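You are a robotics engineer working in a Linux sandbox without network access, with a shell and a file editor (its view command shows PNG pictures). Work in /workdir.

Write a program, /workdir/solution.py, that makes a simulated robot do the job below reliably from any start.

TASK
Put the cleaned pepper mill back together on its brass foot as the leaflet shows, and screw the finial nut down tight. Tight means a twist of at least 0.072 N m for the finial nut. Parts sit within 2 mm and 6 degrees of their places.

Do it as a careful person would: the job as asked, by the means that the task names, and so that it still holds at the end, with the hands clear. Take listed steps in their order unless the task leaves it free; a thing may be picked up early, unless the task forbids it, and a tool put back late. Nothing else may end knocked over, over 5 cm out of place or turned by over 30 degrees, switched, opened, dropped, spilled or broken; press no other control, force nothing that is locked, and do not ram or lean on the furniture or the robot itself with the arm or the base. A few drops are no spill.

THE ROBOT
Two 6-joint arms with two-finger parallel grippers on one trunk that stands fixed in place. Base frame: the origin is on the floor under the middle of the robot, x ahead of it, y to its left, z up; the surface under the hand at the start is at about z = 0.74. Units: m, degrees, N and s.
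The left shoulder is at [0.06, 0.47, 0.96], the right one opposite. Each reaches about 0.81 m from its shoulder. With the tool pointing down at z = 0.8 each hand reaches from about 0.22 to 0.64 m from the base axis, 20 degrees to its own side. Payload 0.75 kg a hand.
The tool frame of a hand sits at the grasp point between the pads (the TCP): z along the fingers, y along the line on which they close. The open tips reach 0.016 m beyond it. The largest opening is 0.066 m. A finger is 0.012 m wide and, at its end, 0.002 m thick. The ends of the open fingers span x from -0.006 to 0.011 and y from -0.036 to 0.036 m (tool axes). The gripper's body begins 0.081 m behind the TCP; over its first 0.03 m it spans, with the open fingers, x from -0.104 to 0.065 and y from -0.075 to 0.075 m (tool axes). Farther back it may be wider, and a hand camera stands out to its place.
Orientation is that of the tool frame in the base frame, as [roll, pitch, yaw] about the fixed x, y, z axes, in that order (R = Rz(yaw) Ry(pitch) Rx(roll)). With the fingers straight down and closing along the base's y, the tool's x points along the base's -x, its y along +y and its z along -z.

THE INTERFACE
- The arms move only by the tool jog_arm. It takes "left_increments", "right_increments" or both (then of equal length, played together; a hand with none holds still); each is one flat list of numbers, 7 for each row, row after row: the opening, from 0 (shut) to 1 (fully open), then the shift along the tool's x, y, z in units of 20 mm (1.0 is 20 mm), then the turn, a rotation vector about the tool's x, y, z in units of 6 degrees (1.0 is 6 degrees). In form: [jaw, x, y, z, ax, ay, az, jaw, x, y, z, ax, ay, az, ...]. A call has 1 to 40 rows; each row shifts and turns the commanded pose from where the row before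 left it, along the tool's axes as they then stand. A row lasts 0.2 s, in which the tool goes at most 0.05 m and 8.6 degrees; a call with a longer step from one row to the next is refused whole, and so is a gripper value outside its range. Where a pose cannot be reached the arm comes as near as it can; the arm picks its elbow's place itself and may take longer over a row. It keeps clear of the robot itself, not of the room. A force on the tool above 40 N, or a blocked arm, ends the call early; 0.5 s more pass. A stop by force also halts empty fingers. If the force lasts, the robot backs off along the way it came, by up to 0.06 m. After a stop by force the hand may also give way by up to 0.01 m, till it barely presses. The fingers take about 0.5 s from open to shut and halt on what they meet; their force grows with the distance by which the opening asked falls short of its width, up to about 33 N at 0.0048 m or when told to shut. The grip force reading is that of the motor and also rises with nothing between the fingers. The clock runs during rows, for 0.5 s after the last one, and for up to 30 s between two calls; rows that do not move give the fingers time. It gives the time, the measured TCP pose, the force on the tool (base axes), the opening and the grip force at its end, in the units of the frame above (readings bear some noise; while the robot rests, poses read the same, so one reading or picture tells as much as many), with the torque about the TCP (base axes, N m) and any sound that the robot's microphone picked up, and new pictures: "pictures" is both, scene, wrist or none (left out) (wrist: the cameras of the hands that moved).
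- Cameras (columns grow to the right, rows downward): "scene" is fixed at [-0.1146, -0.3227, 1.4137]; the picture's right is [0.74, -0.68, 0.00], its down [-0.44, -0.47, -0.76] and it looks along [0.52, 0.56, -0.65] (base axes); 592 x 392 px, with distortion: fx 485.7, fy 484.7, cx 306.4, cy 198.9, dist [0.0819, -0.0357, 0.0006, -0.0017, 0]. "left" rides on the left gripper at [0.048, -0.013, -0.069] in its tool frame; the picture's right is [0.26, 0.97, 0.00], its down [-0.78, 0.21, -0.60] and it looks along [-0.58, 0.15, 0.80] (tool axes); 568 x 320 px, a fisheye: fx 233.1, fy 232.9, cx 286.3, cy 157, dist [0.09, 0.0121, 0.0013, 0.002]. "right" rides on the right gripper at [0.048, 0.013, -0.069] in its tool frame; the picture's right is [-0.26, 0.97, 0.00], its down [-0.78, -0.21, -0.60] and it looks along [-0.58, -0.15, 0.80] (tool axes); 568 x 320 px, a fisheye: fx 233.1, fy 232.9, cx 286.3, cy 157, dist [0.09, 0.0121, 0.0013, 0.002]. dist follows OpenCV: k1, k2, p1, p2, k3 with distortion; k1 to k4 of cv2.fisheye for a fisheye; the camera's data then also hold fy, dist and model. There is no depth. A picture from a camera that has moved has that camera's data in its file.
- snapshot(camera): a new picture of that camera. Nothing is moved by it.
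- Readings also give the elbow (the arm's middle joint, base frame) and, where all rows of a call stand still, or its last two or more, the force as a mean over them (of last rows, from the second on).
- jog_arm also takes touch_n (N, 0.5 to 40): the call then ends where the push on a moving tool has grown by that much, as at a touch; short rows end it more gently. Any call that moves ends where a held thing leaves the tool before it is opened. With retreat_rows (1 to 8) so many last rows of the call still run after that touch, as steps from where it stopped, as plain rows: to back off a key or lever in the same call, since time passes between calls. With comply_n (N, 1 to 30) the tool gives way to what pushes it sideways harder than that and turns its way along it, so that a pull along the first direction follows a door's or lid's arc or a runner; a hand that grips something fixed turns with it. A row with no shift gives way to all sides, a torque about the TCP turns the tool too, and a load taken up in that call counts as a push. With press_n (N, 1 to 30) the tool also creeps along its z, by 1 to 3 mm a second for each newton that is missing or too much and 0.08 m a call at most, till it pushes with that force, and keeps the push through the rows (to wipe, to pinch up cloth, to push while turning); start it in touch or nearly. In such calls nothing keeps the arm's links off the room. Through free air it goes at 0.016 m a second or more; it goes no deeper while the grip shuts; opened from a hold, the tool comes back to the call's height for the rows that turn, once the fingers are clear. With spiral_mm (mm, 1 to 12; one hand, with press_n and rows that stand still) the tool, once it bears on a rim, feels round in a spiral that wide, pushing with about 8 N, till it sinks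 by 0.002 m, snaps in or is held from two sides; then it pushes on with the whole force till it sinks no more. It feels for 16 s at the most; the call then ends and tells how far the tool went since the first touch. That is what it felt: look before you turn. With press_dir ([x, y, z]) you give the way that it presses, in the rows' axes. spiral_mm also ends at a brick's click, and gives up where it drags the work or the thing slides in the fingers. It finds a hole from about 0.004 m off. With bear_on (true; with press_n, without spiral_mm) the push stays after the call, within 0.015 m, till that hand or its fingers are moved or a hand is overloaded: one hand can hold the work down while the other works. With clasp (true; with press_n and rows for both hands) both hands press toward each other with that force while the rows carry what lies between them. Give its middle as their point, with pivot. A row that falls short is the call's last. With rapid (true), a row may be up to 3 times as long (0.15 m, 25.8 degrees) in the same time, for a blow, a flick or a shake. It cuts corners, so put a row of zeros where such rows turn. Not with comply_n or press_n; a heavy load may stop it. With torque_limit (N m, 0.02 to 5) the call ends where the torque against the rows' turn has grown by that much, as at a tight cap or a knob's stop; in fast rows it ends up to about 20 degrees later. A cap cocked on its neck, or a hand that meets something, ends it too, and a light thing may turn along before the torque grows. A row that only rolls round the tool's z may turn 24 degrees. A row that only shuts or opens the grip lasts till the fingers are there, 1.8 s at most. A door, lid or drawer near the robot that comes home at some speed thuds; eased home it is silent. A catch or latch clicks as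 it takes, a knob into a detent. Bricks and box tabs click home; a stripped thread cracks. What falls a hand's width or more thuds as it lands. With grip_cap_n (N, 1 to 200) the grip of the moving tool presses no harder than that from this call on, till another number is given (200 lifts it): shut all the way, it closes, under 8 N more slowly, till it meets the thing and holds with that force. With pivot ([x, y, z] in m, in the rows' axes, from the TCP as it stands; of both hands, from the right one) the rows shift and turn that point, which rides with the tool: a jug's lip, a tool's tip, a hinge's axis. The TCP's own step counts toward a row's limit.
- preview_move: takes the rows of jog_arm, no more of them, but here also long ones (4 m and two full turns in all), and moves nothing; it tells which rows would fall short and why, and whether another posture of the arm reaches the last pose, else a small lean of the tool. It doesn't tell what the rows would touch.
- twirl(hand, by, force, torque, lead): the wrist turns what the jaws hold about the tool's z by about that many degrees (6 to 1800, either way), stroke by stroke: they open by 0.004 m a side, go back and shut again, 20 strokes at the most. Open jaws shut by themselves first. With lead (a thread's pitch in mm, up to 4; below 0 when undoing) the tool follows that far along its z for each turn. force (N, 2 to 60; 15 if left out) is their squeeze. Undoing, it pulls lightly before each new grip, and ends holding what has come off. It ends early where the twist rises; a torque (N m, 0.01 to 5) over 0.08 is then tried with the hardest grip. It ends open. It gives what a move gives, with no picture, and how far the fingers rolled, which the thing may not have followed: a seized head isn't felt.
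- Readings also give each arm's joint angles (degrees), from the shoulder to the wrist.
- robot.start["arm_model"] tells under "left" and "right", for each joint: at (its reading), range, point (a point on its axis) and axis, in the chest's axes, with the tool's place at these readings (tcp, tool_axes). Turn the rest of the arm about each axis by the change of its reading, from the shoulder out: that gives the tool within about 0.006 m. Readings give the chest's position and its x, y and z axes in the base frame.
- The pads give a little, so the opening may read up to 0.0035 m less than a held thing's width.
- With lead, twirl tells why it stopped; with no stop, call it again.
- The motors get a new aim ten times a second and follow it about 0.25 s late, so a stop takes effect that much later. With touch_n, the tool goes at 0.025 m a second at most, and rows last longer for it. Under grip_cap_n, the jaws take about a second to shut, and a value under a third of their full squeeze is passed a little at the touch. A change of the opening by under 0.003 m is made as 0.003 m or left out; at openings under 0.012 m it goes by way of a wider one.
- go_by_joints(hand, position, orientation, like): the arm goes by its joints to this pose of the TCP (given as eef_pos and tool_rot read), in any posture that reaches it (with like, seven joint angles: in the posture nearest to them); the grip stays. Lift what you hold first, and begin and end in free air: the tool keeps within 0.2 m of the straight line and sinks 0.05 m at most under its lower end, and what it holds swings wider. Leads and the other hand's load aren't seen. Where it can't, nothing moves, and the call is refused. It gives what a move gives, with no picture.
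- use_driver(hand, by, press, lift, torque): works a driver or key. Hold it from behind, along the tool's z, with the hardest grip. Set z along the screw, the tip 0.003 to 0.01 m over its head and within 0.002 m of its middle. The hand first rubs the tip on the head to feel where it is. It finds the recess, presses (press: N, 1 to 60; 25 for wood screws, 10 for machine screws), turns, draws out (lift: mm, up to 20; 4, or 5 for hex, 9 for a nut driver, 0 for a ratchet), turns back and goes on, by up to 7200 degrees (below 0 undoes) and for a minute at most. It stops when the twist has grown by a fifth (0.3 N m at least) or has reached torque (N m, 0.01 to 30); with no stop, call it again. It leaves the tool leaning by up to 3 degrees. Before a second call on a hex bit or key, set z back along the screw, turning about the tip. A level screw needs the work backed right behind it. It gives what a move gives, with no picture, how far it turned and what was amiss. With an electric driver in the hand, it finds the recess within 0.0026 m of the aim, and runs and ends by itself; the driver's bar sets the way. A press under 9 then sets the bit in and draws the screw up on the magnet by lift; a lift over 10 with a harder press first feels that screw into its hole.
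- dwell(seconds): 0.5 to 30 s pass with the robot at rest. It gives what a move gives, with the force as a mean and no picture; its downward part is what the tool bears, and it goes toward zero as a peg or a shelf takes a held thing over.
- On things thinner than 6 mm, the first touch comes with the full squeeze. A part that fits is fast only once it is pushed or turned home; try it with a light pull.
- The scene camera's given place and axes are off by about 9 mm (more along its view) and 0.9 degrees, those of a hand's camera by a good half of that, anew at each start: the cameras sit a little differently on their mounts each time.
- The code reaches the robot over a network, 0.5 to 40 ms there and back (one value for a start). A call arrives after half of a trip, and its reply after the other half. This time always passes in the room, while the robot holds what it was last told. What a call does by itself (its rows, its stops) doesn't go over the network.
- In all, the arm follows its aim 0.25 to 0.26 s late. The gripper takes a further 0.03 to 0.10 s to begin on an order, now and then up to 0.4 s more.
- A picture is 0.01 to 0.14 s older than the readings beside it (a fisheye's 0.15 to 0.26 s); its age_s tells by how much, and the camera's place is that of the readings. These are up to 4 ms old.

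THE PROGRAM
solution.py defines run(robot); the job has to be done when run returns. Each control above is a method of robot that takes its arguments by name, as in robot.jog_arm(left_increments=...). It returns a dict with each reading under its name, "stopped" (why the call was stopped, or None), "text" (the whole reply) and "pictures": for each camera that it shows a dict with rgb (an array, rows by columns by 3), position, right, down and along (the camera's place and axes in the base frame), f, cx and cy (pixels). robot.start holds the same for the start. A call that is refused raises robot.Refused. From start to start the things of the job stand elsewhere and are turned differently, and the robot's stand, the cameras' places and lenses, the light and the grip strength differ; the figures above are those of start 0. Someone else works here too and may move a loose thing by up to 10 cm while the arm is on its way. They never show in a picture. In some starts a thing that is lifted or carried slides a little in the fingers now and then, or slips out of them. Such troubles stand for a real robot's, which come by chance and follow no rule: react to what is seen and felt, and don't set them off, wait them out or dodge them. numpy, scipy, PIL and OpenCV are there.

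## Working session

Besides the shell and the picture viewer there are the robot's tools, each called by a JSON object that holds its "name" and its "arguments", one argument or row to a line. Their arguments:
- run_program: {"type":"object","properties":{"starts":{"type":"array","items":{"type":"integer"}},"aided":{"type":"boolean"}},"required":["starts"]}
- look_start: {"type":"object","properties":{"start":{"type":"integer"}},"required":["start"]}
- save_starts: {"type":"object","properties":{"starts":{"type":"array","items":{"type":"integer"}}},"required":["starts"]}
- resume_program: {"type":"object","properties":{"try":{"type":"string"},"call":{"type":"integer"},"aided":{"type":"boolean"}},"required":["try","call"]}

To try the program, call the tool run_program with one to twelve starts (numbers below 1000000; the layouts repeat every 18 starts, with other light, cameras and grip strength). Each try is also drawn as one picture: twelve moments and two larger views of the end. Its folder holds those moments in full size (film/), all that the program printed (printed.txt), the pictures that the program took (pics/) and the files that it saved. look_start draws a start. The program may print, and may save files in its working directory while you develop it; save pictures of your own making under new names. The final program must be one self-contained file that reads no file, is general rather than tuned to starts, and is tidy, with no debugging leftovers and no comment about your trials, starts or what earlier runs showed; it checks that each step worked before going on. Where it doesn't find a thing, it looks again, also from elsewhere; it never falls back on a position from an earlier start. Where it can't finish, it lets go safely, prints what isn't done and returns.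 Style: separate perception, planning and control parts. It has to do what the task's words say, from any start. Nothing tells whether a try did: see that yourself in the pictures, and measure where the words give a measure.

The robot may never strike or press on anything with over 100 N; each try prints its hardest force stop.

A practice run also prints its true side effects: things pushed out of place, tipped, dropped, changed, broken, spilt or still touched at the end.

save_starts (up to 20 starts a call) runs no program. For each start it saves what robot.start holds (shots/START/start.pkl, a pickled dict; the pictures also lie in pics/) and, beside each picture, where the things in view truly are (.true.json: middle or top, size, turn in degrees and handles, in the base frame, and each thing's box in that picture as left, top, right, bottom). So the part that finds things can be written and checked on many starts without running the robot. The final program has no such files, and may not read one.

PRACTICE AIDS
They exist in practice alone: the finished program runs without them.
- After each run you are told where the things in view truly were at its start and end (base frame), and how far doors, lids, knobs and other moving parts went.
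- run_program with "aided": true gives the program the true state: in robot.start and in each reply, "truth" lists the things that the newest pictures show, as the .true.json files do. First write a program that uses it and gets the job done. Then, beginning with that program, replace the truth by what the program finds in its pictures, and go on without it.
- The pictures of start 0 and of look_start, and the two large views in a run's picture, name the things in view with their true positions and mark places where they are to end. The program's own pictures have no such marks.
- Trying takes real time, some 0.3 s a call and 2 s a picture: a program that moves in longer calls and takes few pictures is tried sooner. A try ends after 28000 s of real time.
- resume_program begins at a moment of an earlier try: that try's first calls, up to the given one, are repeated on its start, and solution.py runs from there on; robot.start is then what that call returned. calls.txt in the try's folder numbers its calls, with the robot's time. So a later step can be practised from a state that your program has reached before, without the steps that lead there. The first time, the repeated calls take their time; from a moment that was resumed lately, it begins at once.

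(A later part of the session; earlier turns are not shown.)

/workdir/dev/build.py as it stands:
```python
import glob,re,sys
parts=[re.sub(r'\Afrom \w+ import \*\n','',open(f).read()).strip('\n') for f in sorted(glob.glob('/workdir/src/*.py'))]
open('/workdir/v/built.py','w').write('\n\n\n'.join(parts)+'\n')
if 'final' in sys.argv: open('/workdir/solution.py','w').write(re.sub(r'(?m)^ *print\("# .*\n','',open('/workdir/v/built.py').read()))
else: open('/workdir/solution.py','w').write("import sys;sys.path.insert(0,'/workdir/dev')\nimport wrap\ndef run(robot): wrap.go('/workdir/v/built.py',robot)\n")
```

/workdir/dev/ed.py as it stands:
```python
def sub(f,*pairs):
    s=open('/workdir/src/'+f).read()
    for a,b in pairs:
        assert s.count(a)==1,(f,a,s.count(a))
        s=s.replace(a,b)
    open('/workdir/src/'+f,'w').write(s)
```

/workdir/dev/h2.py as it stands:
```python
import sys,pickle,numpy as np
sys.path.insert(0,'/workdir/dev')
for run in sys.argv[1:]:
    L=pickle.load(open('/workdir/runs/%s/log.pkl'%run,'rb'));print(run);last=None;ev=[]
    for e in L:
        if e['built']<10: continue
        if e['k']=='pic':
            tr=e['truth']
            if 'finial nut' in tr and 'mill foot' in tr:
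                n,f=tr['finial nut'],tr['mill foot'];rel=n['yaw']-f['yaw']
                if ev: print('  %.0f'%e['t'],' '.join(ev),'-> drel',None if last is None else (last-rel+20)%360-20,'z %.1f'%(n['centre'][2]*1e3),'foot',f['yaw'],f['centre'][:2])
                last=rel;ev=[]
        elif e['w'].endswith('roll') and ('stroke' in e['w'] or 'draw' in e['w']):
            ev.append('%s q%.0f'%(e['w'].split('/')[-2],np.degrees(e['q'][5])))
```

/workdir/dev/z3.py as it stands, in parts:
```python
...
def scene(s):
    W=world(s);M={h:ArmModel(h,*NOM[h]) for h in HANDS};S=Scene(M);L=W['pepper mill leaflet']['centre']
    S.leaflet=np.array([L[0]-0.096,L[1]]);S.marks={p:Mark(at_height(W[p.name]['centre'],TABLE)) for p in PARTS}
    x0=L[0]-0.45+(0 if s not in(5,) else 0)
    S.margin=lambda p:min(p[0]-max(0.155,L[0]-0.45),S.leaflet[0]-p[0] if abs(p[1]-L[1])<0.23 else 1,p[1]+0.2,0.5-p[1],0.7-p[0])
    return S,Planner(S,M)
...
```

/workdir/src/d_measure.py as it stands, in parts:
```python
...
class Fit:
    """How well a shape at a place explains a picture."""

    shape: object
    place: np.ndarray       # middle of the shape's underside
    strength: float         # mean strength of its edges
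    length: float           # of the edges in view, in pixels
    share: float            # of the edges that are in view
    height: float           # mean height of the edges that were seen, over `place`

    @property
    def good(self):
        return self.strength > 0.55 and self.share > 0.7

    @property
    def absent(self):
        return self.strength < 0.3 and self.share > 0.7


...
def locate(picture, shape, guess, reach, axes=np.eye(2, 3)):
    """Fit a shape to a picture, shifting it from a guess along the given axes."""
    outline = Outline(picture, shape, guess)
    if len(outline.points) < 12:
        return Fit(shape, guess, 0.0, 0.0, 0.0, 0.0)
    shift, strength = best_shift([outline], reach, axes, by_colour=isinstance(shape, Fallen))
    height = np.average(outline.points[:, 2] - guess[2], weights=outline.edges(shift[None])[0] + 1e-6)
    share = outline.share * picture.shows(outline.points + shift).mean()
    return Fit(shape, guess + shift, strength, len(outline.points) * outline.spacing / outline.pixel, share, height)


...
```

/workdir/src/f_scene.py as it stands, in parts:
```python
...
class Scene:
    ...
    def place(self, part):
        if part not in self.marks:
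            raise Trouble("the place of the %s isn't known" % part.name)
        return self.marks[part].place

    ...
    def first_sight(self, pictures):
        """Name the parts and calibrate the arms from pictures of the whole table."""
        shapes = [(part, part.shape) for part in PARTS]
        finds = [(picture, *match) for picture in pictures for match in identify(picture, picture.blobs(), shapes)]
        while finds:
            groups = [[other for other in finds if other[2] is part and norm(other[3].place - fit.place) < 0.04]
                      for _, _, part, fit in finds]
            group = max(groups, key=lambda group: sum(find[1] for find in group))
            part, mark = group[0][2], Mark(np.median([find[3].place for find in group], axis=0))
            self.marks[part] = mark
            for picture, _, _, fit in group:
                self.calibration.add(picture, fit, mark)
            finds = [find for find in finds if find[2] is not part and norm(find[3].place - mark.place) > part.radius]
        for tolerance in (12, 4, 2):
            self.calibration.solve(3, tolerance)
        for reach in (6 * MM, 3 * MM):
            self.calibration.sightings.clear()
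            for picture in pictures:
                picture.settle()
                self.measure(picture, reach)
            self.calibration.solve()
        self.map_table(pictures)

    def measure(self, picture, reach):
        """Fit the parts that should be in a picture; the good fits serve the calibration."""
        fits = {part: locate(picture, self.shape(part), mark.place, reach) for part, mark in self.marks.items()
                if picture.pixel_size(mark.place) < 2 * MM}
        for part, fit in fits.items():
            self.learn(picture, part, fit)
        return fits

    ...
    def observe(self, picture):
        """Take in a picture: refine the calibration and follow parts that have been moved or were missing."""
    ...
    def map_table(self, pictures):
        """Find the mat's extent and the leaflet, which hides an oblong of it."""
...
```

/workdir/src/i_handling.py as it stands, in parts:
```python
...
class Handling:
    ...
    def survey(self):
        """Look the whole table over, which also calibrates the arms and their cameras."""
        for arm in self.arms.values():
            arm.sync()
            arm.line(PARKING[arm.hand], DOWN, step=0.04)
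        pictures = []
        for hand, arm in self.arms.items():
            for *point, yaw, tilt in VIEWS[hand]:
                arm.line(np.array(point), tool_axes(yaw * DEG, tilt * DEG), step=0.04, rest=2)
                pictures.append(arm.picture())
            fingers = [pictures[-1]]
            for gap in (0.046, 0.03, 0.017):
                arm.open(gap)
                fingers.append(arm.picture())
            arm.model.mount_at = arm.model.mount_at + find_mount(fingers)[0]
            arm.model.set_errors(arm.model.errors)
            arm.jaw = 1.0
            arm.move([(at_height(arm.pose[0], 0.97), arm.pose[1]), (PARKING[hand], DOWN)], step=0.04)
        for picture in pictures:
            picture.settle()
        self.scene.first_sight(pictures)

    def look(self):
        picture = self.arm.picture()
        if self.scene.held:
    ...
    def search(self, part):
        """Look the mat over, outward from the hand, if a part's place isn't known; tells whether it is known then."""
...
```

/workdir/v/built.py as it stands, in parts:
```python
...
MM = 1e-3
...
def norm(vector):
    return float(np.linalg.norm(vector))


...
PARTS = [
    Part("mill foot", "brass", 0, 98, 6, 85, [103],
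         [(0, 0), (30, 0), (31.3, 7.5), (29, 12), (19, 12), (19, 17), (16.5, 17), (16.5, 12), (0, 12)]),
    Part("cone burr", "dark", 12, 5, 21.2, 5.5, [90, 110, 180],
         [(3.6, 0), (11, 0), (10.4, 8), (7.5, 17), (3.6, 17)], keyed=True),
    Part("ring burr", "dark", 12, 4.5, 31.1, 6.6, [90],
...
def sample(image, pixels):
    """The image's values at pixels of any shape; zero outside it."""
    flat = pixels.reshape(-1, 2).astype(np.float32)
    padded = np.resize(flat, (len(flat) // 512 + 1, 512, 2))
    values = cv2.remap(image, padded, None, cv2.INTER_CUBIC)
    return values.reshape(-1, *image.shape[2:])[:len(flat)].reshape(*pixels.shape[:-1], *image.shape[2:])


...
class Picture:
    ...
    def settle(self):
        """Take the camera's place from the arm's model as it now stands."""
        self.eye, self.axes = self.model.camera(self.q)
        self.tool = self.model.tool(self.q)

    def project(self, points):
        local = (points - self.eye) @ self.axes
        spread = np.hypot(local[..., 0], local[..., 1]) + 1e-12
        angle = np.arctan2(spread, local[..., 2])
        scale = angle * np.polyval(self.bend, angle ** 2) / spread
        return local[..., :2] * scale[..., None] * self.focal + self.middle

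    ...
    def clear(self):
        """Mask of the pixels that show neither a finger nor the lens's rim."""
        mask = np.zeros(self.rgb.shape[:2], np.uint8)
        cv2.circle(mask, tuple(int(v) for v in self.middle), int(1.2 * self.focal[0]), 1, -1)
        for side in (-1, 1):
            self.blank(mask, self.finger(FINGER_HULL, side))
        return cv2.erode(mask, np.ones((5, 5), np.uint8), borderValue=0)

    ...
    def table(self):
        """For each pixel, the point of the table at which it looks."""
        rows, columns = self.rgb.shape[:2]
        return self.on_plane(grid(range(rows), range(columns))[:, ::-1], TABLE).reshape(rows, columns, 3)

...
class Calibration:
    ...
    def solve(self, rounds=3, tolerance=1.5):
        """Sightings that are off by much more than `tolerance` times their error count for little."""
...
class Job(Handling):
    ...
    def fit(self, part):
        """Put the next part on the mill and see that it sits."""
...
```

```bash
cd /workdir/dev; python - <<'E'
from ed import sub
sub('f_scene.py',
('''        """Name the parts and calibrate the arms from pictures of the whole table."""
        shapes''','''        """Name the parts and calibrate the arms from pictures of the whole table."""
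        self.name_parts(pictures)
        for tolerance in (12, 4, 2):
            self.calibration.solve(3, tolerance)
        self.drop_ghosts(self.adjust(pictures, 6 * MM))
        self.map_table(pictures)
        for picture in pictures:
            if len(self.marks) < len(PARTS):
                picture.settle()
                self.observe(picture)
        self.adjust(pictures, 3 * MM)

    def name_parts(self, pictures):
        """Mark each part where the pictures best agree that it is, the surest part first."""
        shapes'''),
('''        for tolerance in (12, 4, 2):
            self.calibration.solve(3, tolerance)
        for reach in (6 * MM, 3 * MM):
            self.calibration.sightings.clear()
            for picture in pictures:
                picture.settle()
                self.measure(picture, reach)
            self.calibration.solve()
        self.map_table(pictures)
''','''
    def adjust(self, pictures, reach):
        """Calibrate anew from fits of all marked parts in all pictures; gives these fits as (part, fit)."""
        fits = []
        self.calibration.sightings.clear()
        for picture in pictures:
            picture.settle()
            fits += self.measure(picture, reach).items()
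        self.calibration.solve()
        return fits

    def drop_ghosts(self, fits):
        """Forget the marks that most pictures don't bear out, and those that lie on a surer part."""
        marks, self.marks = self.marks, {}
        for part, mark in marks.items():
            absent = [fit.absent for other, fit in fits if other is part and fit.share > 0.7]
            taken = any(norm(mark.place - self.place(other)) < other.radius for other in self.marks)
            if not taken and sum(absent) <= len(absent) / 2:
                self.marks[part] = mark
'''))
sub('d_measure.py',
('''    height: float           # mean height of the edges that were seen, over `place`
''','''    height: float           # mean height of the edges that were seen, over `place`
    light: float            # brightness along the edges, which are fainter in shadow
'''),
('''self.strength < 0.3 and self.share > 0.7''','''self.strength < 0.003 * min(self.light, 100) and self.share > 0.7'''),
('''Fit(shape, guess, 0.0, 0.0, 0.0, 0.0)''','''Fit(shape, guess, 0.0, 0.0, 0.0, 0.0, 0.0)'''),
('''    return Fit(shape, guess + shift, strength, len(outline.points) * outline.spacing / outline.pixel, share, height)''',
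'''    length = len(outline.points) * outline.spacing / outline.pixel
    light = np.median(sample(picture.rgb, picture.project(outline.points + shift)))
    return Fit(shape, guess + shift, strength, length, share, height, light)'''))
sub('i_handling.py',
('''        self.scene.first_sight(pictures)
''','''        self.scene.first_sight(pictures)
        for part in PARTS:
            self.search(part)
'''))
E
export OMP_NUM_THREADS=1 OPENBLAS_NUM_THREADS=1; time python fs.py
```

```text
021_start0 [] [(0.61, 5, 'mill foot'), (0.72, 5, 'mill head')] 4s
021_start13 [] [(0.74, 4, 'spring'), (0.76, 3, 'mill head')] 4s
021_start2 [] [(0.52, 6, 'drive plate'), (0.62, 7, 'short barrel')] 4s
021_start3 [] [(0.68, 4, 'mill foot'), (0.7, 6, 'spring')] 3s
021_start4 [] [(0.73, 6, 'drive plate'), (0.73, 8, 'short barrel')] 4s
024_start1 [] [(0.67, 4, 'drive plate'), (0.76, 6, 'short barrel')] 3s
024_start5 [] [(0.69, 6, 'spring'), (0.78, 5, 'drive plate')] 4s
024_start7 [] [(0.65, 9, 'spring'), (0.75, 7, 'finial nut')] 4s
024_start8 [] [(0.61, 3, 'short barrel'), (0.62, 6, 'mill foot')] 4s
029_start6 [] [(0.66, 6, 'mill foot'), (0.8, 5, 'brass band')] 3s
032_start28 [] [(0.63, 6, 'mill foot'), (0.71, 6, 'drive plate')] 4s
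032_start29 [] [(0.76, 5, 'mill foot'), (0.78, 6, 'spring')] 3s
032_start30 [] [(0.7, 7, 'mill foot'), (0.73, 6, 'finial nut')] 3s
032_start33 [] [(0.65, 5, 'spring'), (0.7, 4, 'mill foot')] 3s
032_start34 [] [(0.49, 3, 'drive plate'), (0.62, 6, 'short barrel')] 3s
032_start35 [] [(0.71, 5, 'finial nut'), (0.71, 7, 'mill foot')] 3s
034_start31 ['spring missing'] [(0.62, 3, 'mill head'), (0.76, 6, 'short barrel')] 4s
034_start32 [] [(0.64, 7, 'spring'), (0.7, 5, 'tall barrel')] 4s
034_start36 [] [(0.71, 5, 'mill foot'), (0.76, 5, 'mill head')] 3s
034_start37 [] [(0.74, 4, 'drive plate'), (0.8, 6, 'spring')] 4s
034_start38 [] [(0.71, 5, 'drive plate'), (0.72, 4, 'spring')] 4s
034_start39 [] [(0.64, 6, 'spring'), (0.66, 6, 'mill head')] 3s
034_start40 [] [(0.71, 4, 'spring'), (0.71, 6, 'drive plate')] 4s
051_start41 [] [(0.61, 7, 'finial nut'), (0.68, 7, 'spring')] 4s
051_start42 [] [(0.76, 3, 'cone burr'), (0.78, 3, 'ring burr')] 3s
051_start43 [] [(0.68, 9, 'spring'), (0.77, 5, 'tall barrel')] 4s
051_start44 [] [(0.6, 6, 'mill foot'), (0.7, 6, 'finial nut')] 3s
056_start49 [] [(0.49, 6, 'spring'), (0.61, 2, 'mill head')] 3s
real	0m51.499s
user	1m39.038s
sys	0m1.591s
```

```bash
cd /workdir; python dev/build.py final; awk 'length>120' solution.py; cp solution.py bak/solution_057.py; cp -r src bak/src_057
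```

```text
(no output)
```

{"name": "run_program", "arguments": {
  "starts": [51,52,53,54,55,56,57,58,59,60,61,62]
}}

```text
start 51: the program ran to its end; ended at 983 s after 679 calls; force stops 0; side effects: none; picture: runs/057_start51/film.png
truly, at the start (base frame, m): mill foot middle [0.333, 0.069, 0.807], turned 64.0 degrees; cone burr middle [0.305, -0.042, 0.749], turned 152.0 degrees; ring burr middle [0.3, -0.162, 0.747], turned 143.0 degrees; spring middle [0.482, -0.136, 0.748], turned 98.0 degrees; shaft guide middle [0.352, 0.204, 0.744], turned 22.0 degrees; tall barrel middle [0.28, 0.286, 0.764], turned 61.0 degrees; brass band middle [0.444, 0.154, 0.746], turned 131.0 degrees; short barrel middle [0.412, -0.202, 0.754], turned -117.0 degrees; drive plate middle [0.465, 0.061, 0.746], turned 123.0 degrees; mill head middle [0.487, 0.354, 0.756], turned 1.0 degrees; finial nut middle [0.399, -0.031, 0.75], turned 109.0 degrees; pepper mill leaflet middle [0.633, 0.105, 0.873], turned -91.0 degrees
truly, at the end (base frame, m): mill foot middle [0.238, 0.03, 0.807], turned -128.0 degrees; tall barrel middle [0.238, 0.031, 0.776], turned -53.0 degrees; brass band middle [0.237, 0.031, 0.8], turned 15.0 degrees; short barrel middle [0.237, 0.031, 0.815], turned 77.0 degrees; mill head middle [0.238, 0.03, 0.847], turned -169.0 degrees; finial nut middle [0.238, 0.03, 0.873], turned 5.0 degrees; blue napkin middle [0.35, -0.461, 0.759], its own corners [[0.266, -0.464, 0.75], [0.344, -0.569, 0.742], [0.392, -0.362, 0.76], [0.319, -0.343, 0.743]], 21% lying open; folded orange t-shirt middle [0.312, 0.765, 0.771], turned -89.0 degrees; folded orange t-shirt middle [0.315, 0.769, 0.75], turned -91.0 degrees
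Trying again, since the drive plate is not where it was.
The mill is together and its nut is tight.

start 52: the program ran to its end; ended at 1007 s after 675 calls; force stops 0; side effects: none; picture: runs/057_start52/film.png
truly, at the start (base frame, m): mill foot middle [0.297, 0.292, 0.807], turned 155.0 degrees; cone burr middle [0.219, 0.223, 0.749], turned 89.0 degrees; ring burr middle [0.344, 0.15, 0.747], turned -90.0 degrees; spring middle [0.217, 0.06, 0.748], turned 144.0 degrees; shaft guide middle [0.221, -0.033, 0.744], turned 74.0 degrees; tall barrel middle [0.279, 0.133, 0.764], turned 100.0 degrees; brass band middle [0.301, -0.163, 0.746], turned 91.0 degrees; short barrel middle [0.395, -0.102, 0.754], turned 176.0 degrees; drive plate middle [0.388, -0.256, 0.746], turned -105.0 degrees; mill head middle [0.423, 0.223, 0.756], turned 177.0 degrees; finial nut middle [0.431, 0.042, 0.75], turned 151.0 degrees; pepper mill leaflet middle [0.574, 0.04, 0.873], turned -90.0 degrees
truly, at the end (base frame, m): mill foot middle [0.318, 0.018, 0.807], turned 27.0 degrees; tall barrel middle [0.318, 0.017, 0.776], turned -7.0 degrees; brass band middle [0.318, 0.017, 0.8], turned 8.0 degrees; short barrel middle [0.318, 0.017, 0.815], turned 65.0 degrees; mill head middle [0.318, 0.018, 0.847], turned -153.0 degrees; finial nut middle [0.318, 0.018, 0.873], turned 161.0 degrees; blue napkin middle [0.3, -0.511, 0.759], its own corners [[0.216, -0.514, 0.75], [0.294, -0.619, 0.742], [0.342, -0.412, 0.76], [0.269, -0.393, 0.743]], 21% lying open
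Trying again, since the spring is not where it was.
The mill is together and its nut is tight.

start 53: the program ran to its end; ended at 1032 s after 716 calls; force stops 0; side effects: none; picture: runs/057_start53/film.png
truly, at the start (base frame, m): mill foot middle [0.44, 0.18, 0.807], turned 177.0 degrees; cone burr middle [0.527, 0.231, 0.749], turned 91.0 degrees; ring burr middle [0.411, -0.035, 0.747], turned 56.0 degrees; spring middle [0.51, 0.104, 0.748], turned -104.0 degrees; shaft guide middle [0.281, 0.044, 0.744], turned -2.0 degrees; tall barrel middle [0.384, 0.338, 0.764], turned 140.0 degrees; brass band middle [0.352, 0.181, 0.746], turned -128.0 degrees; short barrel middle [0.489, -0.127, 0.754], turned -91.0 degrees; drive plate middle [0.516, 0.051, 0.746], turned -116.0 degrees; mill head middle [0.482, 0.297, 0.756], turned -101.0 degrees; finial nut middle [0.268, 0.13, 0.75], turned -14.0 degrees; pepper mill leaflet middle [0.678, 0.152, 0.873], turned -88.0 degrees
truly, at the end (base frame, m): mill foot middle [0.43, 0.18, 0.807], turned 49.0 degrees; tall barrel middle [0.431, 0.18, 0.776], turned -4.0 degrees; brass band middle [0.431, 0.18, 0.8], turned 90.0 degrees; short barrel middle [0.431, 0.18, 0.815], turned 179.0 degrees; mill head middle [0.431, 0.18, 0.847], turned 159.0 degrees; finial nut middle [0.43, 0.18, 0.873], turned -140.0 degrees; blue napkin middle [0.4, -0.411, 0.759], its own corners [[0.316, -0.414, 0.75], [0.394, -0.519, 0.742], [0.442, -0.312, 0.76], [0.369, -0.293, 0.743]], 21% lying open; folded orange t-shirt middle [0.362, 0.815, 0.771], turned -89.0 degrees
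Trying again, since the left arm stopped: stopped in row 7 (left hand): the held thing left the tool; the commanded pose is now the measured one.
The mill is together and its nut is tight.

start 54: the program ran to its end; ended at 1001 s after 675 calls; force stops 0; side effects: none; picture: runs/057_start54/film.png
truly, at the start (base frame, m): mill foot middle [0.406, 0.215, 0.807], turned 147.0 degrees; cone burr middle [0.49, 0.203, 0.749], turned 158.0 degrees; ring burr middle [0.307, 0.099, 0.747], turned 117.0 degrees; spring middle [0.526, 0.352, 0.748], turned -53.0 degrees; shaft guide middle [0.301, 0.209, 0.744], turned 18.0 degrees; tall barrel middle [0.31, 0.408, 0.764], turned -67.0 degrees; brass band middle [0.3, -0.099, 0.746], turned -149.0 degrees; short barrel middle [0.448, 0.016, 0.754], turned -85.0 degrees; drive plate middle [0.532, 0.047, 0.746], turned 134.0 degrees; mill head middle [0.452, 0.33, 0.756], turned -45.0 degrees; finial nut middle [0.528, 0.132, 0.75], turned -85.0 degrees; pepper mill leaflet middle [0.675, 0.217, 0.873], turned -91.0 degrees; blue napkin middle [0.4, -0.411, 0.759], its own corners [[0.316, -0.414, 0.75], [0.394, -0.519, 0.742], [0.442, -0.312, 0.76], [0.369, -0.293, 0.743]], 21% lying open
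truly, at the end (base frame, m): mill foot middle [0.395, 0.216, 0.807], turned 24.0 degrees; tall barrel middle [0.395, 0.215, 0.776], turned 149.0 degrees; brass band middle [0.396, 0.215, 0.8], turned 127.0 degrees; short barrel middle [0.395, 0.216, 0.815], turned -52.0 degrees; mill head middle [0.396, 0.216, 0.847], turned 155.0 degrees; finial nut middle [0.395, 0.216, 0.873], turned -64.0 degrees; blue napkin middle [0.4, -0.411, 0.759], its own corners [[0.316, -0.414, 0.75], [0.394, -0.519, 0.742], [0.442, -0.312, 0.76], [0.369, -0.293, 0.743]], 21% lying open
The mill is together and its nut is tight.

start 55: the program ran to its end; ended at 989 s after 672 calls; force stops 0; side effects: none; picture: runs/057_start55/film.png
truly, at the start (base frame, m): mill foot middle [0.447, 0.104, 0.807], turned -99.0 degrees; cone burr middle [0.224, 0.123, 0.749], turned 37.0 degrees; ring burr middle [0.237, 0.198, 0.747], turned -37.0 degrees; spring middle [0.423, -0.086, 0.748], turned -62.0 degrees; shaft guide middle [0.282, 0.063, 0.744], turned 82.0 degrees; tall barrel middle [0.318, 0.16, 0.764], turned -7.0 degrees; brass band middle [0.432, -0.024, 0.746], turned -116.0 degrees; short barrel middle [0.328, -0.104, 0.754], turned -179.0 degrees; drive plate middle [0.275, 0.286, 0.746], turned 174.0 degrees; mill head middle [0.372, 0.249, 0.756], turned -124.0 degrees; finial nut middle [0.412, 0.37, 0.75], turned 13.0 degrees; pepper mill leaflet middle [0.614, 0.09, 0.873], turned -91.0 degrees; folded orange t-shirt middle [0.312, 0.765, 0.771], turned -89.0 degrees; folded orange t-shirt middle [0.315, 0.769, 0.75], turned -91.0 degrees
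truly, at the end (base frame, m): mill foot middle [0.238, -0.019, 0.807], turned 120.0 degrees; tall barrel middle [0.237, -0.019, 0.776], turned -69.0 degrees; brass band middle [0.237, -0.019, 0.8], turned 83.0 degrees; short barrel middle [0.237, -0.018, 0.815], turned 16.0 degrees; mill head middle [0.238, -0.019, 0.847], turned 136.0 degrees; finial nut middle [0.238, -0.019, 0.873], turned -136.0 degrees; blue napkin middle [0.35, -0.461, 0.759], its own corners [[0.266, -0.464, 0.75], [0.344, -0.569, 0.742], [0.392, -0.362, 0.76], [0.319, -0.343, 0.743]], 21% lying open; folded orange t-shirt middle [0.312, 0.765, 0.771], turned -89.0 degrees
The mill is together and its nut is tight.

start 56: the program ran to its end; ended at 1424 s after 956 calls; force stops 0; side effects: none; picture: runs/057_start56/film.png
truly, at the start (base frame, m): mill foot middle [0.493, 0.209, 0.807], turned 115.0 degrees; cone burr middle [0.395, 0.151, 0.749], turned 91.0 degrees; ring burr middle [0.36, 0.028, 0.747], turned -175.0 degrees; spring middle [0.43, 0.413, 0.748], turned -140.0 degrees; shaft guide middle [0.456, 0.123, 0.744], turned 46.0 degrees; tall barrel middle [0.327, 0.433, 0.764], turned 59.0 degrees; brass band middle [0.528, -0.114, 0.746], turned -92.0 degrees; short barrel middle [0.453, 0.047, 0.754], turned 5.0 degrees; drive plate middle [0.359, -0.079, 0.746], turned -168.0 degrees; mill head middle [0.312, 0.211, 0.756], turned -43.0 degrees; finial nut middle [0.423, 0.231, 0.75], turned 86.0 degrees; pepper mill leaflet middle [0.674, 0.082, 0.873], turned -90.0 degrees; blue napkin middle [0.4, -0.411, 0.759], its own corners [[0.316, -0.414, 0.75], [0.394, -0.519, 0.742], [0.442, -0.312, 0.76], [0.369, -0.293, 0.743]], 21% lying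 open
truly, at the end (base frame, m): mill foot middle [0.476, 0.213, 0.807], turned -87.0 degrees; tall barrel middle [0.476, 0.214, 0.776], turned 180.0 degrees; brass band middle [0.476, 0.213, 0.8], turned 124.0 degrees; short barrel middle [0.476, 0.213, 0.815], turned 167.0 degrees; mill head middle [0.476, 0.213, 0.847], turned 107.0 degrees; finial nut middle [0.476, 0.213, 0.873], turned -134.0 degrees; blue napkin middle [0.4, -0.411, 0.759], its own corners [[0.316, -0.414, 0.75], [0.394, -0.519, 0.742], [0.442, -0.312, 0.76], [0.369, -0.293, 0.743]], 21% lying open
Trying again, since the finial nut doesn't get tight.
The mill is together and its nut is tight.

start 57: the program ran to its end; ended at 1090 s after 753 calls; force stops 0; side effects: none; picture: runs/057_start57/film.png
truly, at the start (base frame, m): mill foot middle [0.312, 0.234, 0.807], turned 97.0 degrees; cone burr middle [0.455, 0.169, 0.749], turned -139.0 degrees; ring burr middle [0.464, 0.065, 0.747], turned 124.0 degrees; spring middle [0.389, 0.148, 0.748], turned 145.0 degrees; shaft guide middle [0.404, -0.108, 0.744], turned 130.0 degrees; tall barrel middle [0.301, 0.396, 0.764], turned 47.0 degrees; brass band middle [0.41, -0.027, 0.746], turned -110.0 degrees; short barrel middle [0.522, -0.168, 0.754], turned -31.0 degrees; drive plate middle [0.405, 0.096, 0.746], turned -5.0 degrees; mill head middle [0.466, 0.295, 0.756], turned 30.0 degrees; finial nut middle [0.396, 0.34, 0.75], turned 149.0 degrees; pepper mill leaflet middle [0.673, 0.159, 0.873], turned -90.0 degrees; blue napkin middle [0.4, -0.411, 0.759], its own corners [[0.316, -0.413, 0.75], [0.394, -0.519, 0.742], [0.442, -0.312, 0.76], [0.37, -0.293, 0.743]], 21% lying open
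truly, at the end (base frame, m): mill foot middle [0.296, 0.014, 0.807], turned -34.0 degrees; tall barrel middle [0.296, 0.013, 0.776], turned -91.0 degrees; brass band middle [0.296, 0.014, 0.8], turned 165.0 degrees; short barrel middle [0.296, 0.014, 0.815], turned -84.0 degrees; mill head middle [0.296, 0.014, 0.847], turned -99.0 degrees; finial nut middle [0.296, 0.014, 0.873], turned 53.0 degrees; blue napkin middle [0.4, -0.411, 0.759], its own corners [[0.316, -0.413, 0.75], [0.394, -0.519, 0.742], [0.442, -0.312, 0.76], [0.37, -0.293, 0.743]], 21% lying open
Trying again, since the spring is not where it was.
Trying again, since the right arm stopped: stopped in row 5 (right hand): the held thing left the tool; the commanded pose is now the measured one.
Trying again, since the left arm stopped: stopped in row 6 (left hand): the held thing left the tool; the commanded pose is now the measured one.
Trying again, since the left arm stopped: stopped in row 2 (left hand): the held thing left the tool; the commanded pose is now the measured one.
Trying again, since the mill foot is not where it was.
The mill is together and its nut is tight.

start 58: the program ran to its end; ended at 1086 s after 752 calls; force stops 0; side effects: none; picture: runs/057_start58/film.png
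truly, at the start (base frame, m): mill foot middle [0.372, 0.281, 0.807], turned 112.0 degrees; cone burr middle [0.451, 0.042, 0.749], turned -145.0 degrees; ring burr middle [0.526, -0.053, 0.747], turned -147.0 degrees; spring middle [0.293, 0.361, 0.748], turned -134.0 degrees; shaft guide middle [0.31, 0.027, 0.744], turned -146.0 degrees; tall barrel middle [0.409, 0.154, 0.764], turned 142.0 degrees; brass band middle [0.344, -0.124, 0.746], turned -63.0 degrees; short barrel middle [0.448, -0.065, 0.754], turned -113.0 degrees; drive plate middle [0.445, -0.204, 0.746], turned -100.0 degrees; mill head middle [0.508, 0.131, 0.756], turned 167.0 degrees; finial nut middle [0.27, 0.306, 0.75], turned -65.0 degrees; blue napkin middle [0.4, -0.411, 0.759], its own corners [[0.316, -0.413, 0.75], [0.394, -0.519, 0.742], [0.442, -0.312, 0.76], [0.37, -0.293, 0.743]], 21% lying open; pepper mill leaflet middle [0.683, 0.141, 0.873], turned -89.0 degrees
truly, at the end (base frame, m): mill foot middle [0.369, 0.284, 0.807], turned -28.0 degrees; tall barrel middle [0.369, 0.283, 0.776], turned 13.0 degrees; brass band middle [0.369, 0.284, 0.8], turned -162.0 degrees; short barrel middle [0.369, 0.284, 0.815], turned 154.0 degrees; mill head middle [0.369, 0.283, 0.847], turned 49.0 degrees; finial nut middle [0.369, 0.284, 0.873], turned -167.0 degrees; blue napkin middle [0.4, -0.411, 0.759], its own corners [[0.316, -0.413, 0.75], [0.394, -0.519, 0.742], [0.442, -0.312, 0.76], [0.37, -0.293, 0.743]], 21% lying open; folded orange t-shirt middle [0.362, 0.815, 0.771], turned -89.0 degrees; folded orange t-shirt middle [0.365, 0.82, 0.75], turned -91.0 degrees
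The mill is together and its nut is tight.

start 59: the program ran to its end; ended at 1036 s after 702 calls; force stops 1, the hardest at 40 N; side effects: none; picture: runs/057_start59/film.png
truly, at the start (base frame, m): mill foot middle [0.563, -0.039, 0.807], turned 46.0 degrees; cone burr middle [0.435, 0.026, 0.749], turned 116.0 degrees; ring burr middle [0.48, 0.334, 0.747], turned 68.0 degrees; spring middle [0.492, 0.157, 0.748], turned 176.0 degrees; shaft guide middle [0.449, 0.263, 0.744], turned 70.0 degrees; tall barrel middle [0.561, 0.415, 0.764], turned 175.0 degrees; brass band middle [0.372, -0.081, 0.746], turned 94.0 degrees; short barrel middle [0.417, 0.098, 0.754], turned -79.0 degrees; drive plate middle [0.332, 0.079, 0.746], turned -112.0 degrees; mill head middle [0.513, 0.097, 0.756], turned -11.0 degrees; finial nut middle [0.519, 0.25, 0.75], turned -137.0 degrees; pepper mill leaflet middle [0.731, 0.221, 0.873], turned -91.0 degrees
truly, at the end (base frame, m): mill foot middle [0.336, 0.192, 0.807], turned -112.0 degrees; tall barrel middle [0.336, 0.192, 0.776], turned -28.0 degrees; brass band middle [0.336, 0.193, 0.8], turned 9.0 degrees; short barrel middle [0.337, 0.193, 0.815], turned 142.0 degrees; mill head middle [0.336, 0.192, 0.847], turned -142.0 degrees; finial nut middle [0.336, 0.192, 0.873], turned 107.0 degrees; blue napkin middle [0.45, -0.361, 0.759], its own corners [[0.366, -0.364, 0.75], [0.444, -0.469, 0.742], [0.492, -0.262, 0.76], [0.419, -0.243, 0.743]], 21% lying open
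Trying again, since the left arm stopped: stopped in row 1 (left hand): the force on the tool passed its limit at 40 N (the readings are from after the stop); the commanded pose is now the measured one.
The mill is together and its nut is tight.

start 60: the program ran to its end; ended at 1106 s after 740 calls; force stops 0; side effects: none; picture: runs/057_start60/film.png
truly, at the start (base frame, m): mill foot middle [0.349, -0.084, 0.807], turned -136.0 degrees; cone burr middle [0.37, 0.352, 0.749], turned -124.0 degrees; ring burr middle [0.258, -0.079, 0.747], turned -57.0 degrees; spring middle [0.471, 0.005, 0.748], turned -127.0 degrees; shaft guide middle [0.558, -0.172, 0.744], turned 101.0 degrees; tall barrel middle [0.295, 0.32, 0.764], turned 92.0 degrees; brass band middle [0.345, -0.191, 0.746], turned 60.0 degrees; short barrel middle [0.342, 0.057, 0.754], turned -90.0 degrees; drive plate middle [0.445, 0.074, 0.746], turned -62.0 degrees; mill head middle [0.248, 0.191, 0.756], turned 179.0 degrees; finial nut middle [0.4, 0.246, 0.75], turned -111.0 degrees; blue napkin middle [0.35, -0.461, 0.759], its own corners [[0.266, -0.464, 0.75], [0.344, -0.569, 0.742], [0.392, -0.362, 0.76], [0.319, -0.343, 0.743]], 21% lying open; pepper mill leaflet middle [0.626, 0.086, 0.873], turned -91.0 degrees
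truly, at the end (base frame, m): mill foot middle [0.232, 0.029, 0.807], turned 171.0 degrees; tall barrel middle [0.232, 0.029, 0.776], turned 49.0 degrees; brass band middle [0.232, 0.029, 0.8], turned -43.0 degrees; short barrel middle [0.232, 0.029, 0.815], turned -137.0 degrees; mill head middle [0.232, 0.029, 0.847], turned 123.0 degrees; finial nut middle [0.232, 0.029, 0.873], turned -177.0 degrees; blue napkin middle [0.35, -0.461, 0.759], its own corners [[0.266, -0.464, 0.75], [0.344, -0.569, 0.742], [0.392, -0.362, 0.76], [0.319, -0.343, 0.743]], 21% lying open; folded orange t-shirt middle [0.312, 0.765, 0.771], turned -89.0 degrees; folded orange t-shirt middle [0.315, 0.769, 0.75], turned -91.0 degrees
Trying again, since the left arm stopped: stopped in row 6 (left hand): the held thing left the tool; the commanded pose is now the measured one.
The mill is together and its nut is tight.

start 61: the program ran to its end; ended at 1221 s after 826 calls; force stops 0; side effects: none; picture: runs/057_start61/film.png
truly, at the start (base frame, m): mill foot middle [0.461, 0.131, 0.807], turned 164.0 degrees; cone burr middle [0.287, 0.088, 0.749], turned -9.0 degrees; ring burr middle [0.41, -0.006, 0.747], turned -31.0 degrees; spring middle [0.544, 0.133, 0.748], turned -127.0 degrees; shaft guide middle [0.338, 0.049, 0.744], turned -15.0 degrees; tall barrel middle [0.381, 0.217, 0.764], turned 94.0 degrees; brass band middle [0.303, -0.151, 0.746], turned -91.0 degrees; short barrel middle [0.426, -0.171, 0.754], turned -139.0 degrees; drive plate middle [0.538, -0.116, 0.746], turned 119.0 degrees; mill head middle [0.328, 0.316, 0.756], turned 150.0 degrees; finial nut middle [0.523, 0.22, 0.75], turned -154.0 degrees; pepper mill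 leaflet middle [0.679, 0.126, 0.873], turned -91.0 degrees
truly, at the end (base frame, m): mill foot middle [0.286, -0.033, 0.807], turned 8.0 degrees; tall barrel middle [0.287, -0.034, 0.776], turned -128.0 degrees; brass band middle [0.287, -0.034, 0.8], turned 158.0 degrees; short barrel middle [0.287, -0.034, 0.815], turned 132.0 degrees; mill head middle [0.287, -0.034, 0.847], turned -80.0 degrees; finial nut middle [0.286, -0.033, 0.873], turned -61.0 degrees; blue napkin middle [0.4, -0.411, 0.759], its own corners [[0.316, -0.413, 0.75], [0.394, -0.519, 0.742], [0.442, -0.312, 0.76], [0.37, -0.293, 0.743]], 21% lying open; folded orange t-shirt middle [0.362, 0.815, 0.771], turned -89.0 degrees; folded orange t-shirt middle [0.365, 0.82, 0.75], turned -91.0 degrees
Trying again, since the drive plate doesn't go over the shaft.
Trying again, since the left arm stopped: stopped in row 6 (left hand): the held thing left the tool; the commanded pose is now the measured one.
The mill is together and its nut is tight.

start 62: the program ran to its end; ended at 1008 s after 672 calls; force stops 0; side effects: none; picture: runs/057_start62/film.png
truly, at the start (base frame, m): mill foot middle [0.292, 0.102, 0.807], turned 14.0 degrees; cone burr middle [0.238, 0.218, 0.749], turned 63.0 degrees; ring burr middle [0.418, 0.163, 0.747], turned -15.0 degrees; spring middle [0.482, 0.246, 0.748], turned 3.0 degrees; shaft guide middle [0.316, -0.087, 0.744], turned -21.0 degrees; tall barrel middle [0.316, 0.315, 0.764], turned 85.0 degrees; brass band middle [0.446, 0.072, 0.746], turned -176.0 degrees; short barrel middle [0.382, -0.195, 0.754], turned 82.0 degrees; drive plate middle [0.453, -0.032, 0.746], turned -108.0 degrees; mill head middle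 [0.519, 0.369, 0.756], turned -113.0 degrees; finial nut middle [0.405, 0.29, 0.75], turned 95.0 degrees; pepper mill leaflet middle [0.624, 0.09, 0.873], turned -90.0 degrees
truly, at the end (base frame, m): mill foot middle [0.233, 0.015, 0.807], turned -86.0 degrees; tall barrel middle [0.233, 0.015, 0.776], turned -8.0 degrees; brass band middle [0.232, 0.015, 0.8], turned 132.0 degrees; short barrel middle [0.232, 0.015, 0.815], turned -70.0 degrees; mill head middle [0.233, 0.016, 0.847], turned -165.0 degrees; finial nut middle [0.233, 0.015, 0.873], turned -27.0 degrees; blue napkin middle [0.35, -0.461, 0.759], its own corners [[0.266, -0.463, 0.75], [0.344, -0.569, 0.742], [0.392, -0.362, 0.76], [0.32, -0.343, 0.743]], 21% lying open; folded orange t-shirt middle [0.312, 0.765, 0.771], turned -89.0 degrees; folded orange t-shirt middle [0.315, 0.769, 0.75], turned -91.0 degrees
Trying again, since the ring burr is not where it was.
The mill is together and its nut is tight.
```

```bash
cd /workdir; python dev/build.py; cat runs/057_start59/printed.txt; awk '{print $2}' runs/057_start59/calls.txt | tail -1
```

```text
Trying again, since the left arm stopped: stopped in row 1 (left hand): the force on the tool passed its limit at 40 N (the readings are from after the stop); the commanded pose is now the measured one.
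The mill is together and its nut is tight.
1035.8
```

{"name": "run_program", "arguments": {
  "starts": [56,59,57],
  "aided": true
}}

```text
start 56: the program ran to its end; ended at 1221 s after 824 calls; force stops 0; side effects: none; picture: runs/058_start56/film.png
truly, at the start (base frame, m): mill foot middle [0.493, 0.209, 0.807], turned 115.0 degrees; cone burr middle [0.395, 0.151, 0.749], turned 91.0 degrees; ring burr middle [0.36, 0.028, 0.747], turned -175.0 degrees; spring middle [0.43, 0.413, 0.748], turned -140.0 degrees; shaft guide middle [0.456, 0.123, 0.744], turned 46.0 degrees; tall barrel middle [0.327, 0.433, 0.764], turned 59.0 degrees; brass band middle [0.528, -0.114, 0.746], turned -92.0 degrees; short barrel middle [0.453, 0.047, 0.754], turned 5.0 degrees; drive plate middle [0.359, -0.079, 0.746], turned -168.0 degrees; mill head middle [0.312, 0.211, 0.756], turned -43.0 degrees; finial nut middle [0.423, 0.231, 0.75], turned 86.0 degrees; pepper mill leaflet middle [0.674, 0.082, 0.873], turned -90.0 degrees; blue napkin middle [0.4, -0.411, 0.759], its own corners [[0.316, -0.414, 0.75], [0.394, -0.519, 0.742], [0.442, -0.312, 0.76], [0.369, -0.293, 0.743]], 21% lying open
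truly, at the end (base frame, m): mill foot middle [0.492, 0.234, 0.807], turned 143.0 degrees; tall barrel middle [0.493, 0.234, 0.776], turned 67.0 degrees; brass band middle [0.493, 0.234, 0.8], turned -35.0 degrees; short barrel middle [0.493, 0.234, 0.815], turned 54.0 degrees; mill head middle [0.493, 0.235, 0.847], turned 1.0 degrees; finial nut middle [0.492, 0.234, 0.873], turned 154.0 degrees; blue napkin middle [0.4, -0.411, 0.759], its own corners [[0.316, -0.414, 0.75], [0.394, -0.519, 0.742], [0.442, -0.312, 0.76], [0.369, -0.293, 0.743]], 21% lying open
172 Trying again, since the spring is not where it was.
332 Trying again, since the brass band is not where it was.
350 Trying again, since the brass band is not where it was.
  ! 880 tighten/stroke/roll ['stopped in row 4 (left hand): the torque grew by the amount asked; the commanded pose is now the measured one']
  ! 963 tighten/draw_tight/twist/roll ['stopped in row 13 (left hand): the torque grew by the amount asked; the commanded pose is now the measured one']
  ! 1203 tighten/draw_tight/twist/roll ['stopped in row 25 (left hand): the torque grew by the amount asked; the commanded pose is now the measured one']
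1220 The mill is together and its nut is tight.
calls 824

start 59: the program ran to its end; ended at 1016 s after 698 calls; force stops 0; side effects: none; picture: runs/058_start59/film.png
truly, at the start (base frame, m): mill foot middle [0.563, -0.039, 0.807], turned 46.0 degrees; cone burr middle [0.435, 0.026, 0.749], turned 116.0 degrees; ring burr middle [0.48, 0.334, 0.747], turned 68.0 degrees; spring middle [0.492, 0.157, 0.748], turned 176.0 degrees; shaft guide middle [0.449, 0.263, 0.744], turned 70.0 degrees; tall barrel middle [0.561, 0.415, 0.764], turned 175.0 degrees; brass band middle [0.372, -0.081, 0.746], turned 94.0 degrees; short barrel middle [0.417, 0.098, 0.754], turned -79.0 degrees; drive plate middle [0.332, 0.079, 0.746], turned -112.0 degrees; mill head middle [0.513, 0.097, 0.756], turned -11.0 degrees; finial nut middle [0.519, 0.25, 0.75], turned -137.0 degrees; pepper mill leaflet middle [0.731, 0.221, 0.873], turned -91.0 degrees
truly, at the end (base frame, m): mill foot middle [0.33, 0.192, 0.807], turned -59.0 degrees; tall barrel middle [0.33, 0.192, 0.776], turned 28.0 degrees; brass band middle [0.33, 0.193, 0.8], turned 49.0 degrees; short barrel middle [0.331, 0.193, 0.815], turned -143.0 degrees; mill head middle [0.33, 0.192, 0.847], turned -90.0 degrees; finial nut middle [0.33, 0.192, 0.873], turned 152.0 degrees; blue napkin middle [0.45, -0.361, 0.759], its own corners [[0.366, -0.364, 0.75], [0.444, -0.469, 0.742], [0.492, -0.262, 0.76], [0.419, -0.243, 0.743]], 21% lying open
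  ! 817 tighten/stroke/roll ['stopped in row 22 (left hand): the torque grew by the amount asked; the commanded pose is now the measured one']
  ! 871 tighten/draw_tight/twist/roll ['stopped in row 9 (left hand): the torque grew by the amount asked; the commanded pose is now the measured one']
  ! 901 tighten/draw_tight/twist/roll ['stopped in row 9 (left hand): the torque grew by the amount asked; the commanded pose is now the measured one']
  ! 933 tighten/draw_tight/twist/roll ['stopped in row 9 (left hand): the torque grew by the amount asked; the commanded pose is now the measured one']
  ! 963 tighten/draw_tight/twist/roll ['stopped in row 8 (left hand): the torque grew by the amount asked; the commanded pose is now the measured one']
1016 The mill is together and its nut is tight.
calls 698

start 57: the program ran to its end; ended at 1037 s after 715 calls; force stops 0; side effects: none; picture: runs/058_start57/film.png
truly, at the start (base frame, m): mill foot middle [0.312, 0.234, 0.807], turned 97.0 degrees; cone burr middle [0.455, 0.169, 0.749], turned -139.0 degrees; ring burr middle [0.464, 0.065, 0.747], turned 124.0 degrees; spring middle [0.389, 0.148, 0.748], turned 145.0 degrees; shaft guide middle [0.404, -0.108, 0.744], turned 130.0 degrees; tall barrel middle [0.301, 0.396, 0.764], turned 47.0 degrees; brass band middle [0.41, -0.027, 0.746], turned -110.0 degrees; short barrel middle [0.522, -0.168, 0.754], turned -31.0 degrees; drive plate middle [0.405, 0.096, 0.746], turned -5.0 degrees; mill head middle [0.466, 0.295, 0.756], turned 30.0 degrees; finial nut middle [0.396, 0.34, 0.75], turned 149.0 degrees; pepper mill leaflet middle [0.673, 0.159, 0.873], turned -90.0 degrees; blue napkin middle [0.4, -0.411, 0.759], its own corners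 [[0.316, -0.413, 0.75], [0.394, -0.519, 0.742], [0.442, -0.312, 0.76], [0.37, -0.293, 0.743]], 21% lying open
truly, at the end (base frame, m): mill foot middle [0.283, -0.012, 0.807], turned -34.0 degrees; tall barrel middle [0.282, -0.012, 0.776], turned -147.0 degrees; brass band middle [0.282, -0.012, 0.8], turned 145.0 degrees; short barrel middle [0.282, -0.012, 0.815], turned -116.0 degrees; mill head middle [0.283, -0.012, 0.847], turned -132.0 degrees; finial nut middle [0.283, -0.012, 0.873], turned 12.0 degrees; blue napkin middle [0.4, -0.411, 0.759], its own corners [[0.316, -0.413, 0.75], [0.394, -0.519, 0.742], [0.442, -0.312, 0.76], [0.37, -0.293, 0.743]], 21% lying open
250 Trying again, since the shaft guide is not where it was.
  ! 797 tighten/stroke/roll ['stopped in row 23 (left hand): the torque grew by the amount asked; the commanded pose is now the measured one']
  ! 884 tighten/draw_tight/twist/roll ['stopped in row 7 (left hand): the torque grew by the amount asked; the commanded pose is now the measured one']
  ! 910 tighten/draw_tight/twist/roll ['stopped in row 3 (left hand): the torque grew by the amount asked; the commanded pose is now the measured one']
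  ! 940 tighten/draw_tight/twist/roll ['stopped in row 5 (left hand): the torque grew by the amount asked; the commanded pose is now the measured one']
  ! 970 tighten/draw_tight/twist/roll ['stopped in row 7 (left hand): the torque grew by the amount asked; the commanded pose is now the measured one']
  ! 1002 tighten/draw_tight/twist/roll ['stopped in row 11 (left hand): the torque grew by the amount asked; the commanded pose is now the measured one']
  ! 1011 tighten/draw_tight/twist/roll ['stopped in row 19 (left hand): the held thing left the tool; the commanded pose is now the measured one']
1011 Trying again, since the left arm stopped: stopped in row 19 (left hand): the held thing left the tool; the commanded pose is now the measured one.
1037 The mill is together and its nut is tight.
calls 715
```

```bash
cd /workdir; cp bak/solution_057.py solution.py; python dev/h2.py 058_start56 058_start59 058_start57 | grep -v "drel 3[12]"; grep -h "pull" runs/058_start56/trace.txt | sed 's/False/F/g;s/True/T/g'
```

```text
058_start56
  772 stroke q-160 -> drel 309.0 z 876.0 foot 110.0 [0.489, 0.21]
  886 stroke q117 -> drel 19.0 z 873.0 foot 93.0 [0.485, 0.211]
  916 twist q102 -> drel 41.0 z 873.0 foot 90.0 [0.486, 0.212]
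  975 twist q128 twist q103 -> drel 5.0 z 873.0 foot 33.0 [0.489, 0.221]
  1006 twist q101 -> drel 5.0 z 873.0 foot 0.0 [0.491, 0.224]
  1035 twist q101 -> drel 6.0 z 873.0 foot -30.0 [0.491, 0.224]
  1064 twist q101 -> drel 5.0 z 873.0 foot -60.0 [0.492, 0.228]
  1091 twist q100 -> drel 4.0 z 873.0 foot -92.0 [0.493, 0.23]
  1119 twist q100 -> drel 4.0 z 873.0 foot -125.0 [0.492, 0.233]
  1147 twist q99 -> drel 5.0 z 873.0 foot -156.0 [0.492, 0.234]
  1177 twist q100 -> drel 4.0 z 873.0 foot 172.0 [0.493, 0.236]
  1216 twist q102 twist q100 -> drel 5.0 z 873.0 foot 143.0 [0.492, 0.234]
058_start59
  826 stroke q-126 -> drel 269.0 z 873.0 foot 8.0 [0.337, 0.194]
  854 twist q111 -> drel 41.0 z 873.0 foot 6.0 [0.337, 0.194]
  884 twist q145 twist q112 -> drel 34.0 z 873.0 foot 5.0 [0.337, 0.194]
  916 twist q147 twist q112 -> drel 17.0 z 873.0 foot -13.0 [0.335, 0.193]
  946 twist q147 twist q112 -> drel 7.0 z 873.0 foot -38.0 [0.333, 0.192]
  978 twist q148 twist q113 -> drel 4.0 z 873.0 foot -49.0 [0.332, 0.192]
  1011 twist q113 -> drel 3.0 z 873.0 foot -59.0 [0.33, 0.192]
058_start57
  806 stroke q-145 -> drel 300.0 z 873.0 foot 81.0 [0.283, -0.015]
  834 twist q107 -> drel 36.0 z 873.0 foot 80.0 [0.283, -0.015]
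  864 twist q109 -> drel 13.0 z 873.0 foot 77.0 [0.282, -0.015]
  896 twist q148 twist q109 -> drel 25.0 z 873.0 foot 66.0 [0.282, -0.015]
  925 twist q155 twist q110 -> drel 12.0 z 873.0 foot 29.0 [0.28, -0.016]
  954 twist q151 twist q109 -> drel 6.0 z 873.0 foot -3.0 [0.281, -0.016]
  984 twist q148 twist q109 -> drel 5.0 z 873.0 foot -34.0 [0.283, -0.016]
  1016 twist q142 twist q108 -> drel 4.0 z 873.0 foot -34.0 [0.283, -0.012]
910 # pull [F] 0.7983310108704409 20.6
940 # pull [F, F] 0.5481448586402062 20.5
963 # pull [F, F, T] 26.900648605713126 20.0
1000 # pull [F, F, T, F] 0.526445110003129 19.900000000000002
1029 # pull [F, F, T, F, F] 0.8084267051261339 19.900000000000002
1058 # pull [F, F, T, F, F, F] 0.8309574182346632 20.0
1086 # pull [F, F, T, F, F, F, F] 0.7190638333949325 20.1
1114 # pull [F, F, T, F, F, F, F, F] 0.5779039215465138 20.0
1142 # pull [F, F, T, F, F, F, F, F, F] 0.5813756344658072 19.900000000000002
1171 # pull [F, F, T, F, F, F, F, F, F, F] 0.8098578756369775 19.900000000000002
1203 # pull [F, F, T, F, F, F, F, F, F, F, T] 3.3042692843793056 19.900000000000002
```

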